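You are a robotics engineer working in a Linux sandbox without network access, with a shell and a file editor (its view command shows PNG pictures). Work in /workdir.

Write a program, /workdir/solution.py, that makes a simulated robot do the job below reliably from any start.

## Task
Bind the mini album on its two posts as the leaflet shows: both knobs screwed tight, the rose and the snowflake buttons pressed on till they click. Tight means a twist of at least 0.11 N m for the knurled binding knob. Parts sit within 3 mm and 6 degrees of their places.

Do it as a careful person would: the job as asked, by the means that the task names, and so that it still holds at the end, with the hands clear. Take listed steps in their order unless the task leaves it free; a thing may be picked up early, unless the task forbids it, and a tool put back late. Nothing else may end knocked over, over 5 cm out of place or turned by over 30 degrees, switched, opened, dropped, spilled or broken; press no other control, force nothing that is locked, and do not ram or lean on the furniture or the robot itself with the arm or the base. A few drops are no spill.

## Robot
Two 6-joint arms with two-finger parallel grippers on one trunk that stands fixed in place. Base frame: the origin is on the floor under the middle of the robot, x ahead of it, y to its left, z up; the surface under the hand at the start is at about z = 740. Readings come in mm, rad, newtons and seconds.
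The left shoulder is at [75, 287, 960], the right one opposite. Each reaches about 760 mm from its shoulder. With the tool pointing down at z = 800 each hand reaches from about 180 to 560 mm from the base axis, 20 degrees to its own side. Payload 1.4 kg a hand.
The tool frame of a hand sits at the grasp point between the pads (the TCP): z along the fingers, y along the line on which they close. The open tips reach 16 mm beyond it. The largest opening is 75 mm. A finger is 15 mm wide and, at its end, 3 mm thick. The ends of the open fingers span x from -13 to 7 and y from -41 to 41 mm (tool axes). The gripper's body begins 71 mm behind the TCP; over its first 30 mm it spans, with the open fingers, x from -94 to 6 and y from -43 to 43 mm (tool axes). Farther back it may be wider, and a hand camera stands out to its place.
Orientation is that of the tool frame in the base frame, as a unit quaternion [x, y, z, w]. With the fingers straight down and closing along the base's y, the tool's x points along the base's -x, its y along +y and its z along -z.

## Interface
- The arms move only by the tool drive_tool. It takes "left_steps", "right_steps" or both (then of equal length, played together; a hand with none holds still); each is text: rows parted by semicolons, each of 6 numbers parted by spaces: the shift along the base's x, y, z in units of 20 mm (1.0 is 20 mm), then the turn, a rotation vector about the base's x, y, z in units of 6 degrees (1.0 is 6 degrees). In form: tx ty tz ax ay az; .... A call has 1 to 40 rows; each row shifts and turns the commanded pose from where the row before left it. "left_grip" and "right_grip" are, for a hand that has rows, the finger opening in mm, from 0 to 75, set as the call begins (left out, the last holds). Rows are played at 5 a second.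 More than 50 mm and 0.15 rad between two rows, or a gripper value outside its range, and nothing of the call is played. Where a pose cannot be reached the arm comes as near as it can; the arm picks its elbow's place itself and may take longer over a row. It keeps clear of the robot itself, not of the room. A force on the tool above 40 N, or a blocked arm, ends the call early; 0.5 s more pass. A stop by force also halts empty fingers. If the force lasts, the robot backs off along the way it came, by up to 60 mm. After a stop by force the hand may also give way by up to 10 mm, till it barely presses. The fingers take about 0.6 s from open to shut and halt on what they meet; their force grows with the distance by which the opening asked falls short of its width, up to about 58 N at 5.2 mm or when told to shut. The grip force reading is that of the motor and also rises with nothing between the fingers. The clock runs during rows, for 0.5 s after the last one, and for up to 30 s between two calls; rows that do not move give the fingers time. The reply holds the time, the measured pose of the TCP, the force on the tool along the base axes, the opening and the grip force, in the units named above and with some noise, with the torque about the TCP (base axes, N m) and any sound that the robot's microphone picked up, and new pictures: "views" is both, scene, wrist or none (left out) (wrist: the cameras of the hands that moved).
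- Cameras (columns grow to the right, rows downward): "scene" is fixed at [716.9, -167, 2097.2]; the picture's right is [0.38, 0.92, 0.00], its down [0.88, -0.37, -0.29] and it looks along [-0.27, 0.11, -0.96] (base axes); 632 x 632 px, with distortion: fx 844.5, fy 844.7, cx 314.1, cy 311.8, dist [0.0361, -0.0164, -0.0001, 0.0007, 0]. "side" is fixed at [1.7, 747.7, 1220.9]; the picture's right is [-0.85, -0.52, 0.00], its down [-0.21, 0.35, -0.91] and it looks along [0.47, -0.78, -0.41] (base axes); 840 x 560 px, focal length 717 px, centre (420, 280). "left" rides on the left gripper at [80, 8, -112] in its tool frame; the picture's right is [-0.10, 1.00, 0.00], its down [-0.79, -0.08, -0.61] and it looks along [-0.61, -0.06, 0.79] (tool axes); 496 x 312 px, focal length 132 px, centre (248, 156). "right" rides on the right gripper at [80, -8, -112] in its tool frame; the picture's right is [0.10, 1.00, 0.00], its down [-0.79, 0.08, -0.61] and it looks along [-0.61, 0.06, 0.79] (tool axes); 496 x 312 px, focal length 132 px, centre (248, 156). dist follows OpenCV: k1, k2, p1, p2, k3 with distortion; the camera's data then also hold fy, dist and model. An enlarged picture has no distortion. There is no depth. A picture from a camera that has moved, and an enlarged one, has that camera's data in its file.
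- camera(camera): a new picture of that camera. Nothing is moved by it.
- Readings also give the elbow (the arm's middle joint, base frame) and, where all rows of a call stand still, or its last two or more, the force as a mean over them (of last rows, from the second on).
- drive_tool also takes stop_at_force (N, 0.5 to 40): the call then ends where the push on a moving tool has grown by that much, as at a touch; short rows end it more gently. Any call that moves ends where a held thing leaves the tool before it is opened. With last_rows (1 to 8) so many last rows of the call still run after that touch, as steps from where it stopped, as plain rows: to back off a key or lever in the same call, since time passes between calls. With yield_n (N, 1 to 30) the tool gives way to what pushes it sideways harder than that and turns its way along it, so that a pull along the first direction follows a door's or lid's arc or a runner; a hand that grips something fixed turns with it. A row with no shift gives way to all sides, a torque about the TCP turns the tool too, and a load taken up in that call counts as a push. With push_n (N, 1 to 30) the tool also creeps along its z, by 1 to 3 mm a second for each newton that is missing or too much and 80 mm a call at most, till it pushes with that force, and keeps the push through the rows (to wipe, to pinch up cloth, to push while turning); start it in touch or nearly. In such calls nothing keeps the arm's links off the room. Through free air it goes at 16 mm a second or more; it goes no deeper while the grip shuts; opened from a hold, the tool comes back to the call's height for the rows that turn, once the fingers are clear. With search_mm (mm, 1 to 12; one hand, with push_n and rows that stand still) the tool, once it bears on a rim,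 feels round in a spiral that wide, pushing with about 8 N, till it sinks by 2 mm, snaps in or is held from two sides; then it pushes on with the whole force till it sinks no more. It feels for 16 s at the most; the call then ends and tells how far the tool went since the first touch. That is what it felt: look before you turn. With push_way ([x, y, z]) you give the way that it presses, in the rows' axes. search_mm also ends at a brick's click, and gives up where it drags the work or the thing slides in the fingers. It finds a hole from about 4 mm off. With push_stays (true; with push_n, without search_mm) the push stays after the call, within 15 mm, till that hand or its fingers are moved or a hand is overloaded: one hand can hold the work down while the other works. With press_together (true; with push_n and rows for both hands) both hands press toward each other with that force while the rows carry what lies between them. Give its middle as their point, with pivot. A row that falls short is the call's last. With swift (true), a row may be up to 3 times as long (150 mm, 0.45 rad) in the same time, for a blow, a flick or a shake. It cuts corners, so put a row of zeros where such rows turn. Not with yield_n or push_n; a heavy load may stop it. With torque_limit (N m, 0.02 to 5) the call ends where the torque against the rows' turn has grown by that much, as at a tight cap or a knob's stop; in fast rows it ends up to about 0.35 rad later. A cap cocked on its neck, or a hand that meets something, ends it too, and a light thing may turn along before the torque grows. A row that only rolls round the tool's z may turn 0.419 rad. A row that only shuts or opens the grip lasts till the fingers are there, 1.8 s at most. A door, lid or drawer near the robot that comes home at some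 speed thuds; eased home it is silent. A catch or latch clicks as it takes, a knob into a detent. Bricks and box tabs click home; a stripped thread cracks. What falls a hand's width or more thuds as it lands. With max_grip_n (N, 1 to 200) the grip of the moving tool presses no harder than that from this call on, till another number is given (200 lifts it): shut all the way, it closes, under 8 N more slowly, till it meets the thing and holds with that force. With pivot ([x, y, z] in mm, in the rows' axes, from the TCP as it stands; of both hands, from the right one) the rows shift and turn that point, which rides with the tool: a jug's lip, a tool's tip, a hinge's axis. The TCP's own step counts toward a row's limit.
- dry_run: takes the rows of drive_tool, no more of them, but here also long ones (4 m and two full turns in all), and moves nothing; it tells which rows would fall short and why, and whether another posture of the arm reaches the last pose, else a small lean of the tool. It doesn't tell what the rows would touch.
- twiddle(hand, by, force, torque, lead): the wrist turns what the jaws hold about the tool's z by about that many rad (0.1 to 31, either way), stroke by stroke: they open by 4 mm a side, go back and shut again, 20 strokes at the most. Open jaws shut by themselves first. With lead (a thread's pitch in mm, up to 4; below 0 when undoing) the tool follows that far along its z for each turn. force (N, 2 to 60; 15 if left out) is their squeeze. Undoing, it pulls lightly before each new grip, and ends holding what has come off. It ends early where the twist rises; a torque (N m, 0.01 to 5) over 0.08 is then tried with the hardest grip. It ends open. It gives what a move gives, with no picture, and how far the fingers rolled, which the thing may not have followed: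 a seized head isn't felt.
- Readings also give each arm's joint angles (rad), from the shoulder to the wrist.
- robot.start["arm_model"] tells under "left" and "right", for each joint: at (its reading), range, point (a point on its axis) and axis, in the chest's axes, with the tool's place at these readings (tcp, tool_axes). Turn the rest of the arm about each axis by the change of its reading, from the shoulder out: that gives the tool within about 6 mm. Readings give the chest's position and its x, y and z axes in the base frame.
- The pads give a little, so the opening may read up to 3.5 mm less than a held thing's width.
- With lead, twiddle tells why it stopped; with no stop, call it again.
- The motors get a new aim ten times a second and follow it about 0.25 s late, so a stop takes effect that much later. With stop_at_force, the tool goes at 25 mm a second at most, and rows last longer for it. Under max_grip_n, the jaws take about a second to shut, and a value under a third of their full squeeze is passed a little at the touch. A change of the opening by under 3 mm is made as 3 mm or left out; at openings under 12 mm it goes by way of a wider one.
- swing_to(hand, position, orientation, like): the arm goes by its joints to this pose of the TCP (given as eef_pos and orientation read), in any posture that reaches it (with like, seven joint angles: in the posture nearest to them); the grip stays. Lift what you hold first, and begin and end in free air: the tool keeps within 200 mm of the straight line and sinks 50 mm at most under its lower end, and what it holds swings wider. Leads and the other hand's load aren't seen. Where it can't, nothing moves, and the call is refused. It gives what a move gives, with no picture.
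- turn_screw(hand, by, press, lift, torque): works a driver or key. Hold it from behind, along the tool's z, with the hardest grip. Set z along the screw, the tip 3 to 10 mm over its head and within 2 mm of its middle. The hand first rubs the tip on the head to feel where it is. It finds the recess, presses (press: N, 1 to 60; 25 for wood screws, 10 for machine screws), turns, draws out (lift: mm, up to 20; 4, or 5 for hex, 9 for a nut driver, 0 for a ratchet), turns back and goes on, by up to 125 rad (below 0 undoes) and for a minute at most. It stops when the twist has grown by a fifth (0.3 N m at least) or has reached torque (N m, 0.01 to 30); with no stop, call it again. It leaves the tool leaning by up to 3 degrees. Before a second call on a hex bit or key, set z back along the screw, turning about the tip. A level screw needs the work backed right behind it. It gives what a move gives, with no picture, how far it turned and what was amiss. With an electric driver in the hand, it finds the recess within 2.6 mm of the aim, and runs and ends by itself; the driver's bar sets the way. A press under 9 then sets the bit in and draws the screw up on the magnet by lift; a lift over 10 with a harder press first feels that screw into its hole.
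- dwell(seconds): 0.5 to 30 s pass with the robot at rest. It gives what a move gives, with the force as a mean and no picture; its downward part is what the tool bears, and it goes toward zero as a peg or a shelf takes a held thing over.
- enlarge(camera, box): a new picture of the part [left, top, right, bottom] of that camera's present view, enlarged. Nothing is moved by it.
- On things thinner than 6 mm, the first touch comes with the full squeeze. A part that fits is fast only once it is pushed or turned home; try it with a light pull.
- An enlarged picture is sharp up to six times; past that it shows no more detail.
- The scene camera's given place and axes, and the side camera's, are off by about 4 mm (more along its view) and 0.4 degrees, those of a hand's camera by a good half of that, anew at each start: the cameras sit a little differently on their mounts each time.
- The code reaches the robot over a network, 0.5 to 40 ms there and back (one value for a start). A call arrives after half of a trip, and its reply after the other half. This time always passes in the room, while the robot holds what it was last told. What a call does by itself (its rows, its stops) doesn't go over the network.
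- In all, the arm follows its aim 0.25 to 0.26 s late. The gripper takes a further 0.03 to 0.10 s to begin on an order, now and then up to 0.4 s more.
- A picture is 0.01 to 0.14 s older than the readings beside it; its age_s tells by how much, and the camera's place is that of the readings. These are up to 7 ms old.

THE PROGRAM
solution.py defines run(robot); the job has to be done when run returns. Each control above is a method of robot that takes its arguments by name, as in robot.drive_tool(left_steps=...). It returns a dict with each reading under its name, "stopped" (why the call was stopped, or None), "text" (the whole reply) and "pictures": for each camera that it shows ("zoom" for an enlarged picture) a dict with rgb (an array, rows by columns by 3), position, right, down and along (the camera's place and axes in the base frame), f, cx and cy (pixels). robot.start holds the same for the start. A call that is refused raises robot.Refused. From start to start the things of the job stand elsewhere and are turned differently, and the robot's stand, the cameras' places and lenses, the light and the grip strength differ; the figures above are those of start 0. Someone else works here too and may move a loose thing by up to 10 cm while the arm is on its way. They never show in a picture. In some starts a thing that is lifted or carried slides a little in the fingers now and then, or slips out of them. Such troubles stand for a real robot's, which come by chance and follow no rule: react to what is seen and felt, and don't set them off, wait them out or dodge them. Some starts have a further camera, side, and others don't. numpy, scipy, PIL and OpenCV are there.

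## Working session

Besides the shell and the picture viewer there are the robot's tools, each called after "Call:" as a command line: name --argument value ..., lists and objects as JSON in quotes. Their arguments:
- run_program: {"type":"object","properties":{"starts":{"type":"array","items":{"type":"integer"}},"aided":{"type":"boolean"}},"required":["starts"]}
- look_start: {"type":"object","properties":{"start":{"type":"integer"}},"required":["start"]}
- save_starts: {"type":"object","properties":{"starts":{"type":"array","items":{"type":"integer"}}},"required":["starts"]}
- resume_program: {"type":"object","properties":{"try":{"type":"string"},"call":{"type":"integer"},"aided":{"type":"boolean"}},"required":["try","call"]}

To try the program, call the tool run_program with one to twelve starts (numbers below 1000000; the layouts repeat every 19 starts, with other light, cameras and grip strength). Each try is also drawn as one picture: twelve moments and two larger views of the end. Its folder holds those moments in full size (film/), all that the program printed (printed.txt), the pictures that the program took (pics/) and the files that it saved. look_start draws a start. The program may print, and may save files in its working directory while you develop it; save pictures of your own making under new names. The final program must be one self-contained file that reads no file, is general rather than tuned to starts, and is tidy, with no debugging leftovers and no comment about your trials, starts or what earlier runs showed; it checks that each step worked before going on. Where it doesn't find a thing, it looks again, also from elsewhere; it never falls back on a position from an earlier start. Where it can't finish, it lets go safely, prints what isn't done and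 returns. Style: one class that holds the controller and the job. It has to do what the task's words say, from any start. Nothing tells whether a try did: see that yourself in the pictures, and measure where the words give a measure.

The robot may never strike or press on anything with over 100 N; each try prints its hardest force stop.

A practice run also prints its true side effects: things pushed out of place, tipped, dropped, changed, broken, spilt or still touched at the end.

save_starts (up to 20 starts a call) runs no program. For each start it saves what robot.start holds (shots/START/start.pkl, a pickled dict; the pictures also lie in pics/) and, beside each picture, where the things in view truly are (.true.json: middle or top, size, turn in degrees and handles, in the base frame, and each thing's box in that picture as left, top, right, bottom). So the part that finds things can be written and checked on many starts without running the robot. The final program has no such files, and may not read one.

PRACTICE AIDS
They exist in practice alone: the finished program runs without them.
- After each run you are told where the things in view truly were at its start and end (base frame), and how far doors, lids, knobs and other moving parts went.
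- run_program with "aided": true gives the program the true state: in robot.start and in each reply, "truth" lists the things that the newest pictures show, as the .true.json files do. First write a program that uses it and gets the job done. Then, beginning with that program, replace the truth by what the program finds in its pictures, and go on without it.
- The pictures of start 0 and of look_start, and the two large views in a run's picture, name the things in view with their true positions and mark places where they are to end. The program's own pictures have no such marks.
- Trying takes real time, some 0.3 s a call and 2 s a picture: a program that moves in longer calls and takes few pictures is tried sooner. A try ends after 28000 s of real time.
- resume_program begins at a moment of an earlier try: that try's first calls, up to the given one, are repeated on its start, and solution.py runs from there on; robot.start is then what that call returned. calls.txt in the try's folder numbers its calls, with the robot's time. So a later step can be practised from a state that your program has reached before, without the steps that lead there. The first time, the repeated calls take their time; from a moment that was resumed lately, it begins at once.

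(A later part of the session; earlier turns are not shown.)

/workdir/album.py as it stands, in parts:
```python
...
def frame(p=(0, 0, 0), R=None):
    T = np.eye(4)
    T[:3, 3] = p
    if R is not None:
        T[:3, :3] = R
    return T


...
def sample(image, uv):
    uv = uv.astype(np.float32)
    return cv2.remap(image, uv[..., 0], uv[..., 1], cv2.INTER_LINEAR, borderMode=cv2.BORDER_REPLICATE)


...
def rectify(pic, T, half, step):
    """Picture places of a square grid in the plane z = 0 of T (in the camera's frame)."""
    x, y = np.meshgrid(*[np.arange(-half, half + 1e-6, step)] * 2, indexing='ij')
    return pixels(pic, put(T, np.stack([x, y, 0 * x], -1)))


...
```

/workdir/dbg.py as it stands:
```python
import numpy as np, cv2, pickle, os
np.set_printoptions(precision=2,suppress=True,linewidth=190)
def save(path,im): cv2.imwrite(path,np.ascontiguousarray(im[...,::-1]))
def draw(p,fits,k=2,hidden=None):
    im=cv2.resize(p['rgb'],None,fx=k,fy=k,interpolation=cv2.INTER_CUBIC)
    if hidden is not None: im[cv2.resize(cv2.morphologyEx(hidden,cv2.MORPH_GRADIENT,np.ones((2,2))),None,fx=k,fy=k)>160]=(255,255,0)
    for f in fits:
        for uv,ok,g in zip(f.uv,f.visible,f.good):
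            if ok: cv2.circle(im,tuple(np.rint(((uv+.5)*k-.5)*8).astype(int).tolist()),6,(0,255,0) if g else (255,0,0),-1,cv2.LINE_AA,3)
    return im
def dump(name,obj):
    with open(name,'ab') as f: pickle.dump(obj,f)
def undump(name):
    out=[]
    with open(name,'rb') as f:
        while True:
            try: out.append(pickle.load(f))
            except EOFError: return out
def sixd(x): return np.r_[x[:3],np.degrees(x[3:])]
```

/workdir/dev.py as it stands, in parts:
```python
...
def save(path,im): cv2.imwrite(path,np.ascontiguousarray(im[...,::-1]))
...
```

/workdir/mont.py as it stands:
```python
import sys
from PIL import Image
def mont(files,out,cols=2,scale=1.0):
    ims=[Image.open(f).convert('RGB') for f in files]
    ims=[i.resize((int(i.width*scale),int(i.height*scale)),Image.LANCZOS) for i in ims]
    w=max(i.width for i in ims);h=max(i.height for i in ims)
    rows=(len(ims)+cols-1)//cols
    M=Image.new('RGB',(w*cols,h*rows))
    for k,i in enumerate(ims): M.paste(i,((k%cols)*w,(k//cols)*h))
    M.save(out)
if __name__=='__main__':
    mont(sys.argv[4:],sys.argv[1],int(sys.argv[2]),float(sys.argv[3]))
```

View /workdir/tmp/a.png

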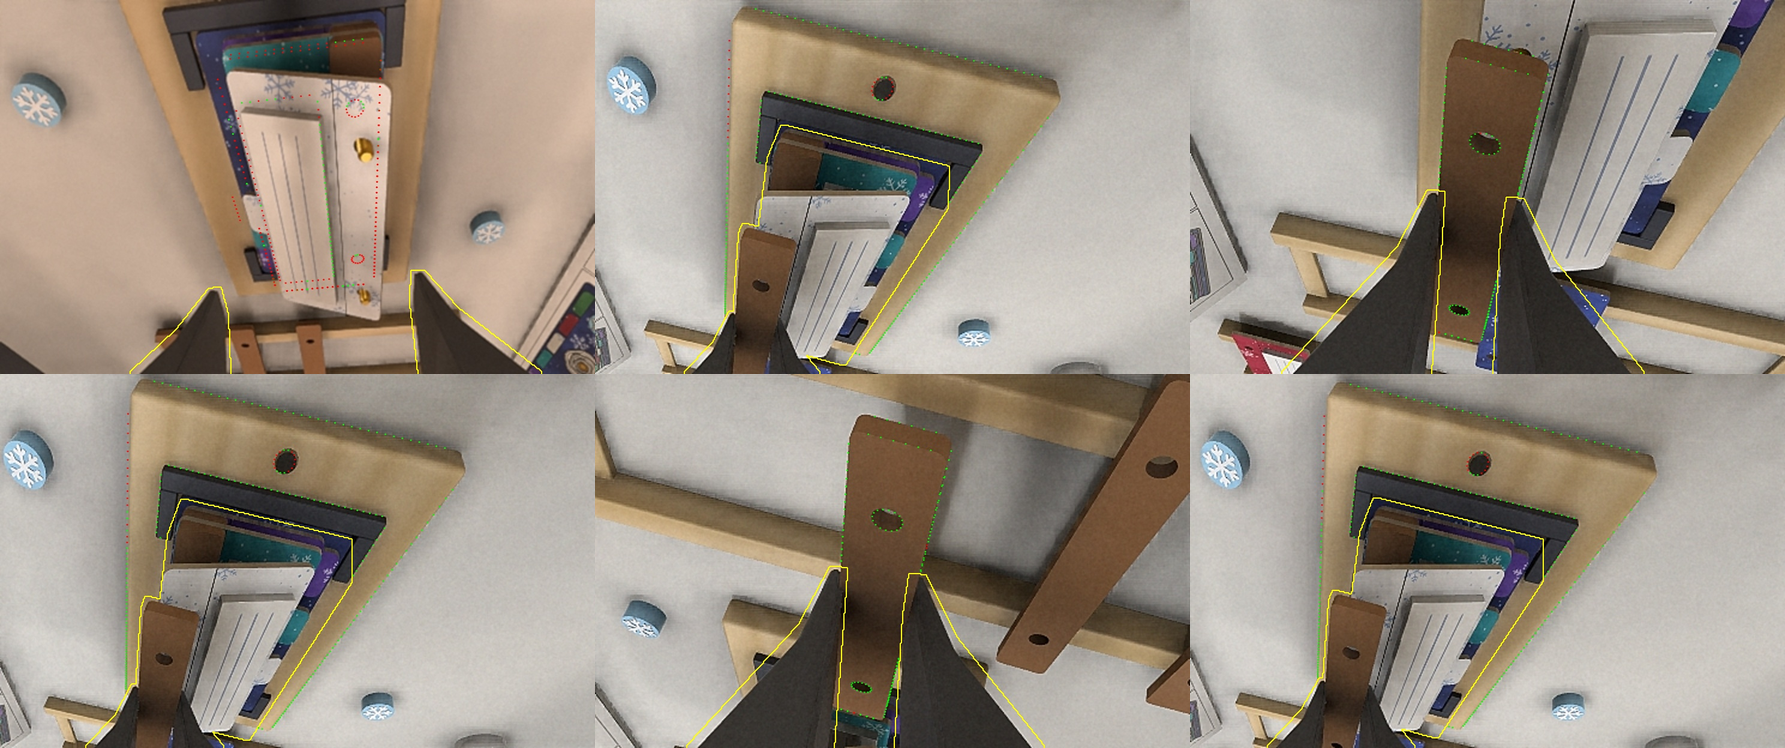

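```bash
cd /workdir && sed -n '/===== cover/,$p' runs/015_start14/log.txt | grep -v " aim " | head -8 | cut -c1-150; echo; for k in white green purple; do sed -n "/===== $k/,\$p" runs/015_start1/log.txt | grep -v " aim " | head -7 | cut -c1-150; done; echo;  sed -n "/===== spacer/,\$p" runs/015_start7/log.txt | grep -v " aim " | head -7 | cut -c1-150; grep -h "down\|shut" runs/015_start14/log.txt
```

```text
===== cover t=499
[87] cover left 0.52 46 [-17.92  15.09  -0.94  -0.15   0.01  -7.28]
   plan leans=[25.  3.  0.] cost=1.58 bends=[1.69 0.96] release=37.62
[88] cover left 0.18 7 [-5.2  -1.88  3.09 -0.03  0.03 -5.7 ]
   down miss=[ 1.08  0.18  8.75 -0.23 -0.25 -0.1 ]
   shut miss=[-2.34 -1.87  7.21 -1.1   0.68 -0.12] w=-50.06
[89] held left 0.13 6 [-0.5   0.9  -1.14  2.37 -1.07 -0.22]
[90] held left 0.14 5 [ 0.76 -0.12  0.12  3.96  0.41  0.15]

===== white t=308
[53] white left 0.86 126 [ 0.32  0.6   0.23  0.27 -0.3   0.11]
   plan leans=[30. 20.  0.] cost=9.94 bends=[2.02 0.88] release=21.65
[54] white left 0.89 115 [ 0.39 -1.16 -0.28 -0.11 -0.21 -0.08]
   down miss=[ 4.68 -4.28  8.48 -0.96 -1.37 -0.3 ]
   shut miss=[ 20.11 -13.6   19.98  -2.85  -5.97  -0.75] w=-23.79
[55] held left 0.40 41 [-1.75  1.19 -2.96 -0.99  5.62  1.02]
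===== green t=566
[96] green left 0.90 102 [-0.31 -0.34 -0.44  0.1   0.24  0.01]
   plan leans=[30. 24.  0.] cost=9.72 bends=[2.39 0.99] release=34.22
[97] green left 0.83 95 [ 1.01 -0.1  -0.52  0.1   0.06 -0.07]
   down miss=[ 7.57 -2.69  9.01 -1.14 -2.67 -0.47]
   shut miss=[22.61 -5.99 15.63 -1.72 -7.09 -1.66] w=-18.45
[98] held left 0.16 7 [-0.8  -0.3   0.54 -1.05 -1.86 -1.69]
===== purple t=58
[13] purple left 0.91 119 [ 1.64  1.83  1.23  0.42  0.01 -0.1 ]
   plan leans=[30. 24.  0.] cost=9.68 bends=[1.99 1.  ] release=12.22
[14] purple left 0.91 101 [ 2.79 -0.13 -0.92  0.02 -0.09  0.  ]
   down miss=[-5.28  0.77  4.64  0.22  1.25  0.18]
   shut miss=[ 4.38 -1.63  3.03 -0.34 -0.83 -0.19] w=-1.35
[15] held left 0.87 66 [ 0.56 -1.18 -1.55  0.07  0.4  -0.18]

===== spacer t=102
[20] spacer right 0.91 85 [ 0.65 -1.69  0.16 -0.65  0.1   0.25]
   plan leans=[20. 16.  0.] cost=4.57 bends=[0.7  1.03] release=15.04
[21] spacer right 0.97 83 [ 0.26  0.36  0.7  -0.51 -0.27  0.08]
   down miss=[ 8.74  1.15 13.03  0.38 -2.3   0.19]
   shut miss=[ 8.28  0.73  8.46  0.39 -2.05  0.21] w=-16.48
[22] held right 0.12 4 [ 0.07 -0.67 -0.78 -0.89  0.2   0.85]
   down miss=[-0.96  0.09 -0.51 -0.11 -0.05 -0.05]
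   shut miss=[-0.14 -0.39 -2.32 -0.18 -0.4  -0.26] w=-1.06
   down miss=[-2.16  0.05 -1.24  0.12  0.26 -0.14]
   shut miss=[-2.55 -0.22 -4.18  0.12  0.44  0.22] w=-0.8
   down miss=[-1.52  0.91 -0.58 -0.13  0.18 -0.09]
   shut miss=[-0.24  0.15 -1.05 -0.26 -0.18 -0.17] w=-1.06
   down miss=[-0.29 -0.24  0.4   0.15  0.04  0.02]
   shut miss=[-0.44 -0.17 -0.08  0.16  0.05 -0.03] w=-1.1
   down miss=[ 0.01  0.61 -0.13  0.26 -0.17 -0.14]
   shut miss=[-0.9  -0.25 -0.72 -0.4   0.14 -0.35] w=-1.25
   down miss=[ 0.77 -0.28 -0.43 -0.04  0.07 -0.09]
   shut miss=[ 0.58  0.38 -1.39  0.19 -0.11  0.15] w=-1.1
   down miss=[ 2.28 -0.36  1.56 -0.16 -0.69 -0.15]
   shut miss=[ 4.61 -1.43  2.58 -0.43 -1.31 -0.39] w=-1.3
   down miss=[-1.49 -0.87 -0.3  -0.2   0.25 -0.05]
   shut miss=[-1.09 -0.2  -0.61  0.04  0.    0.32] w=-1.1
   down miss=[-2.19  1.22 -0.7   0.    0.5  -0.05]
   shut miss=[-0.24  0.43 -0.42 -0.13  0.03 -0.03] w=-1.06
   down miss=[-2.54 -0.03 -2.12 -0.21  0.19  0.4 ]
   shut miss=[-3.25  0.46 -2.56  0.32  0.23  0.28] w=-0.8
   down miss=[ 1.08  0.18  8.75 -0.23 -0.25 -0.1 ]
   shut miss=[-2.34 -1.87  7.21 -1.1   0.68 -0.12] w=-50.06
```

View /workdir/runs/015_start14/film.png

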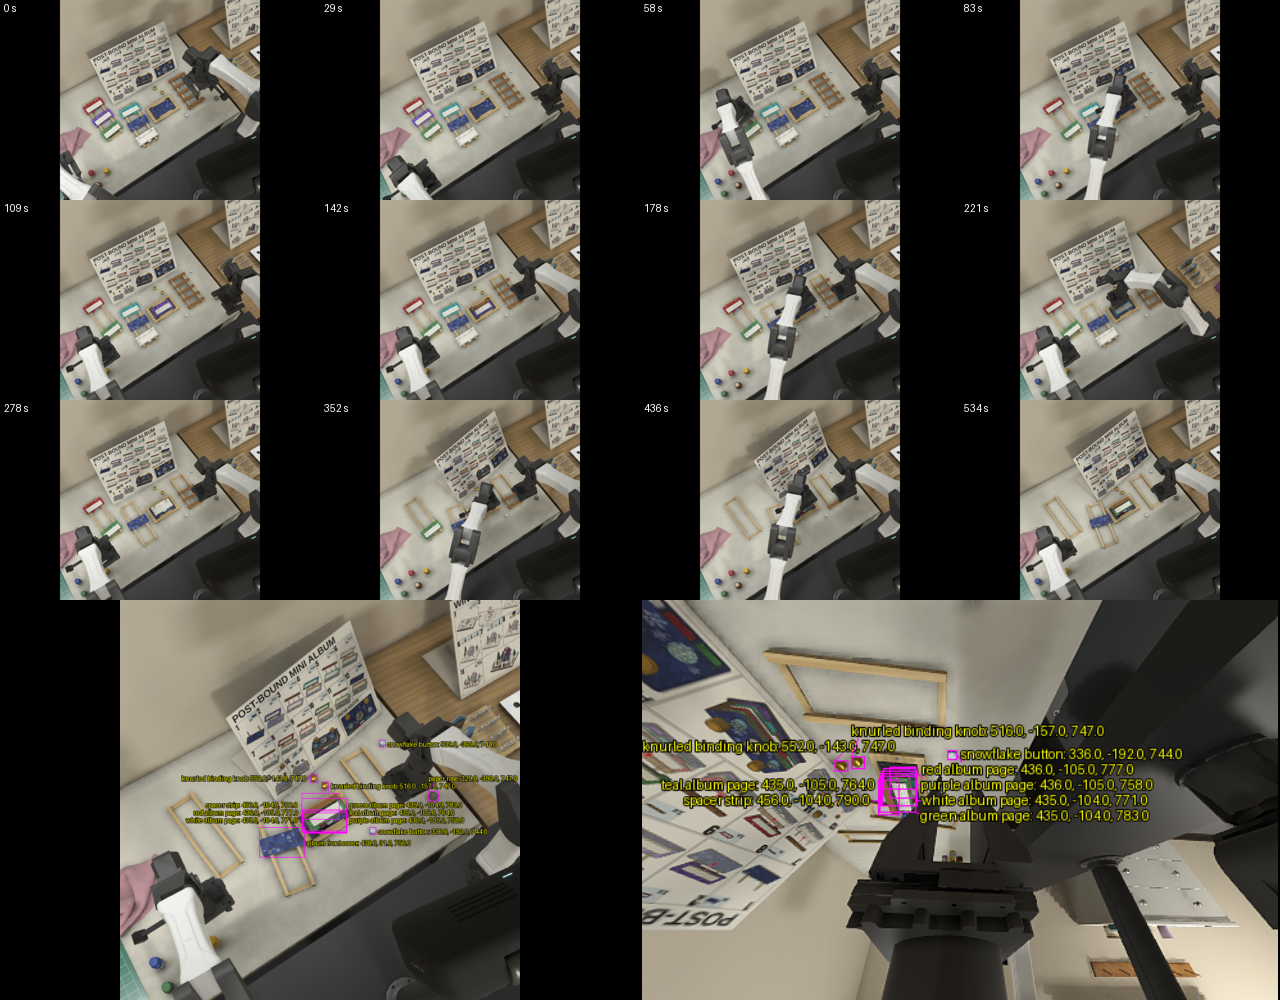

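```bash
cd /workdir && ls runs/015_start14/film runs/015_start14 | head -30; grep -n "=====" runs/015_start14/log.txt; python mont.py tmp/a.png 3 0.9 $(ls runs/015_start14/film/*scene* | sed -n '8,10p')
```

```text
runs/015_start14:
calls.txt
d001_fingers.jpg
d002_jig.jpg
d003_jig.jpg
d004_jig.jpg
d005_jig.jpg
d006_jig.jpg
d007_fingers.jpg
d008_jig.jpg
d009_jig.jpg
d010_jig.jpg
d011_jig.jpg
d012_jig.jpg
d013_purple.jpg
d014_purple.jpg
d015_held.jpg
d016_held.jpg
d017_jig.jpg
d018_held.jpg
d019_jig.jpg
d020_jig.jpg
d021_seated.jpg
d022_spacer.jpg
d023_spacer.jpg
d024_held.jpg
d025_held.jpg
d026_jig.jpg
d027_jig.jpg
d028_seated.jpg
13:===== purple t=51
38:===== spacer t=108
54:===== teal t=142
80:===== spacer t=199
96:===== white t=231
118:===== spacer t=278
136:===== red t=313
156:===== spacer t=364
178:===== green t=408
207:===== spacer t=470
222:===== cover t=499ls: cannot access 'runs/015_start14/film/*scene*': No such file or directory
Traceback (most recent call last):
  File "/workdir/mont.py", line 12, in <module>
    mont(sys.argv[4:],sys.argv[1],int(sys.argv[2]),float(sys.argv[3]))
    ~~~~^^^^^^^^^^^^^^^^^^^^^^^^^^^^^^^^^^^^^^^^^^^^^^^^^^^^^^^^^^^^^^
  File "/workdir/mont.py", line 6, in mont
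    w=max(i.width for i in ims);h=max(i.height for i in ims)
ValueError: max() iterable argument is empty
```

```bash
cd /workdir && ls runs/015_start14/film; python mont.py tmp/a.png 3 0.9 $(ls runs/015_start14/film/* | sed -n '9,11p'); sed -n '136,146p' runs/015_start14/log.txt | cut -c1-140
```

```text
00_0s.png
01_29s.png
02_58s.png
03_83s.png
04_109s.png
05_142s.png
06_178s.png
07_221s.png
08_278s.png
09_352s.png
10_436s.png
11_534s.png
===== red t=313
[57] red left 0.92 124 [-0.55  1.8  -0.7   0.09 -0.09  0.16]
   plan leans=[25. 12.  0.] cost=5.48 bends=[0.76 1.24] release=23.5
[58] red left 0.94 111 [ 1.32 -0.12  0.36  0.05 -0.3  -0.05]
   down miss=[ 2.28 -0.36  1.56 -0.16 -0.69 -0.15]
   shut miss=[ 4.61 -1.43  2.58 -0.43 -1.31 -0.39] w=-1.3
[59] held left 0.92 87 [ 0.01 -1.15 -0.96 -0.32  0.75 -0.23]
[60] held left 0.88 85 [ 0.02  0.06 -0.08  0.1  -0.25  0.06]
[61] jig left 0.90 56 [-0.05 -0.33  0.    0.08  0.1  -0.11]
   aim miss=[ 3.05 -0.86 -0.   -0.66 -0.5   0.03] above=6.92 off=[ 2.78 -1.    5.1  -1.54 -0.03  1.28] moving=[0 0 0 1 1 0]
   aim miss=[ 0.62 -0.89 -0.   -0.54  0.15 -0.29] above=7.4 off=[ 0.34  0.21  1.68  7.84  0.56 -1.51] moving=[0 0 0 1 0 1]
```

View /workdir/tmp/a.png

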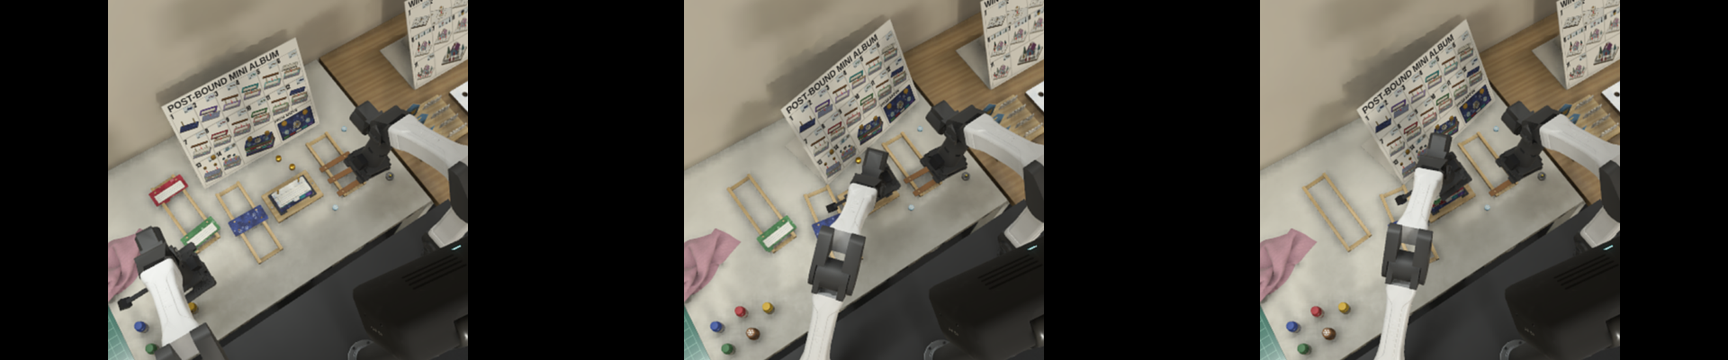

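```bash
cd /workdir && python mont.py tmp/a.png 3 0.6 runs/015_start7/d020_*.jpg runs/015_start7/d021_*.jpg runs/015_start7/d022_*.jpg runs/015_start1/d054_*.jpg runs/015_start1/d097_*.jpg runs/015_start1/d014_*.jpg; grep -n "" runs/015_start7/calls.txt | sed -n '60,75p' | cut -c1-200
```

```text
60:60 118.1 s drive_tool
61:61 118.1 s enlarge
62:62 121.7 s drive_tool
63:63 121.7 s enlarge
64:64 123.8 s drive_tool
65:65 123.8 s enlarge
66:66 126.4 s drive_tool
67:67 128.5 s drive_tool
68:68 129.9 s drive_tool
69:69 131.6 s drive_tool
70:70 133.4 s drive_tool
71:71 135.4 s drive_tool
72:72 136.3 s drive_tool
73:73 137.4 s drive_tool
74:74 139.4 s drive_tool
75:75 139.4 s enlarge
```

View /workdir/tmp/a.png

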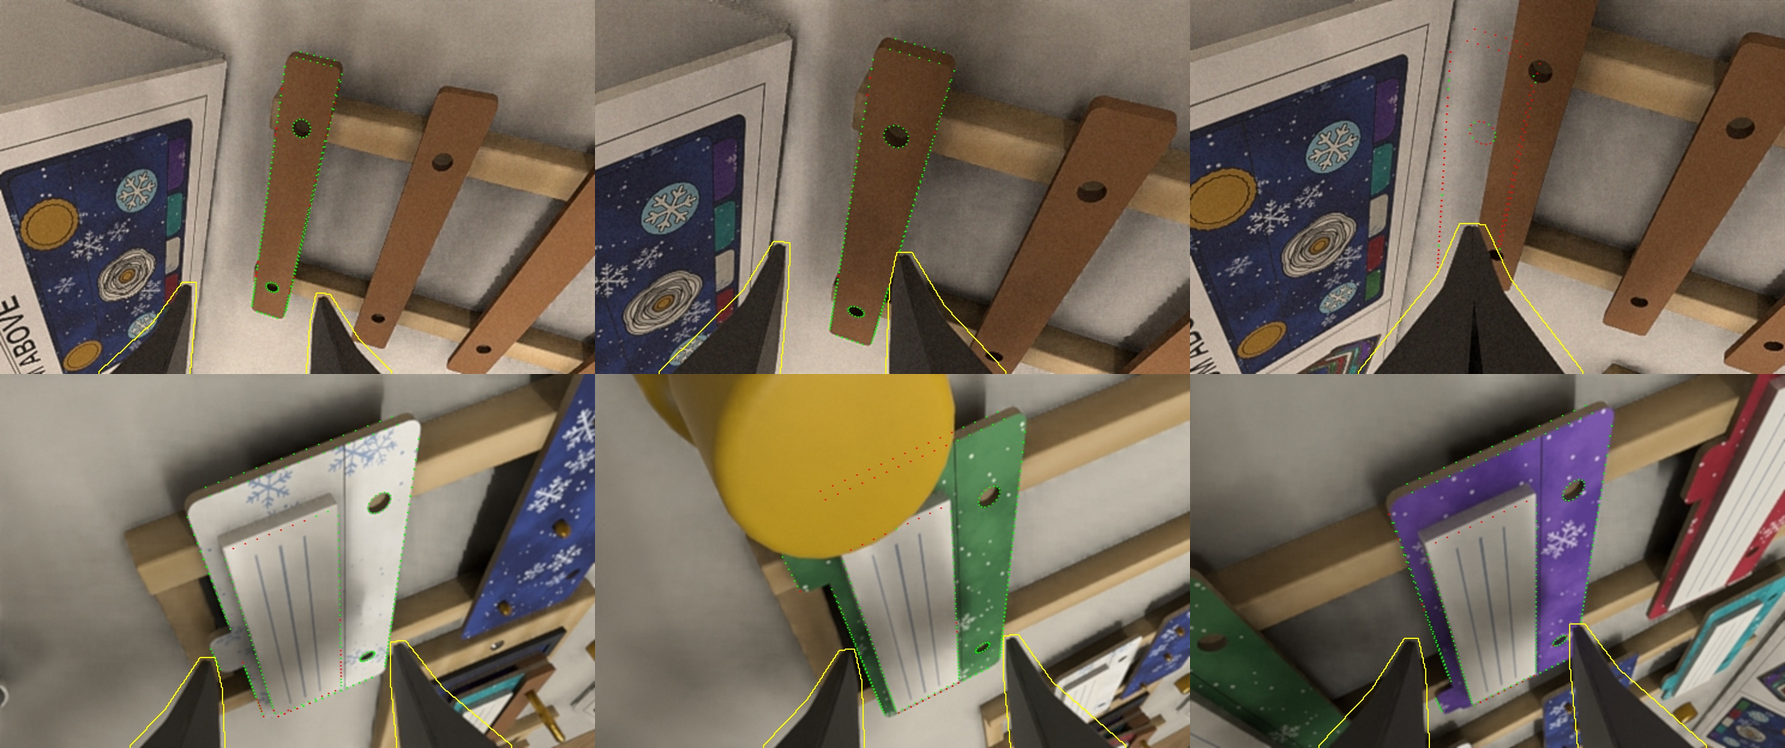

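```bash
cd /workdir && cat dev.py | head -50; python - <<'EOF'
from devbase import *
L=undump('runs/015_start1/log.pkl')
ims=[]
for n,z in ((53,0),(53,-6),(96,0),(96,-6)):
    e=[e for e in L if e['n']==n][0]
    T=e['fit'].T@frame((0,0,z))
    uv=rectify(e['pic'],T,70,.35)
    im=sample(e['pic']['rgb'],uv).copy()
    for k in range(0,141,10): 
        i=int(k/.35); im[min(i,400),::4]=255; im[::4,min(i,400)]=255
    ims.append(im[::-1,::-1])
save('tmp/a.png',np.hstack(ims))
EOF
```

```text
import numpy as np, cv2, json, glob, pickle
def load(s): return pickle.load(open(f'shots/{s}/start.pkl','rb'))
def truth(s):
    T={}
    for f in glob.glob(f'shots/{s}/pics/*.true.json'):
        for t in json.load(open(f))['things']: T[(t['name'],tuple(t['centre']))]=t
    return list(T.values())
def proj(p,P):
    d=np.asarray(P,float)-p['position']
    z=d@np.asarray(p['along']); x=d@np.asarray(p['right'])/z; y=d@np.asarray(p['down'])/z
    if 'dist' in p:
        k1,k2,p1,p2,k3=p['dist']; r=x*x+y*y; g=1+k1*r+k2*r*r+k3*r**3
        x,y=x*g+2*p1*x*y+p2*(r+2*x*x), y*g+p1*(r+2*y*y)+2*p2*x*y
    return np.stack([p['cx']+p['f']*x,p['cy']+p.get('fy',p['f'])*y],-1)
def ortho(p,z,x0=180,x1=760,y0=-460,y1=460,res=1.0):
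    xs=np.arange(x1,x0,-res);ys=np.arange(y1,y0,-res)
    X,Y=np.meshgrid(xs,ys,indexing='ij')
    uv=proj(p,np.stack([X,Y,np.full_like(X,z)],-1)).astype(np.float32)-0.5
    return cv2.remap(p['rgb'],uv[...,0],uv[...,1],cv2.INTER_LINEAR),X,Y
def pic(path):
    from PIL import Image
    p=json.load(open(path[:-4]+'.json'))
    p={k:(np.array(v) if isinstance(v,list) else v) for k,v in p.items()}
    p['rgb']=np.array(Image.open(path).convert('RGB')); return p
def save(path,im): cv2.imwrite(path,np.ascontiguousarray(im[...,::-1]))
def patch(p,c,yaw,z,hx,hy,res=0.1):
    # rows: local +x up ; cols: local +y left
    a=np.radians(yaw); xs=np.arange(hx,-hx-1e-6,-res); ys=np.arange(hy,-hy-1e-6,-res)
    U,V=np.meshgrid(xs,ys,indexing='ij')
    P=np.stack([c[0]+U*np.cos(a)-V*np.sin(a),c[1]+U*np.sin(a)+V*np.cos(a),np.full_like(U,z)],-1)
    uv=proj(p,P).astype(np.float32)-0.5
    return cv2.remap(p['rgb'],uv[...,0],uv[...,1],cv2.INTER_CUBIC)
def grid(im,res,step=10):
    im=im.copy(); h,w=im.shape[:2]; k=int(round(step/res))
    for r in range(h//2%k,h,k): im[r,::4]=(255,0,0)
    for c in range(w//2%k,w,k): im[::4,c]=(255,0,0)
    return im
def ray(p,uv):
    d=np.asarray(p['along'])+(uv[0]-p['cx'])/p['f']*np.asarray(p['right'])+(uv[1]-p['cy'])/p['f']*np.asarray(p['down']); return d/np.linalg.norm(d)
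def onz(p,uv,z):
    d=ray(p,uv); return p['position']+d*(z-p['position'][2])/d[2]
```

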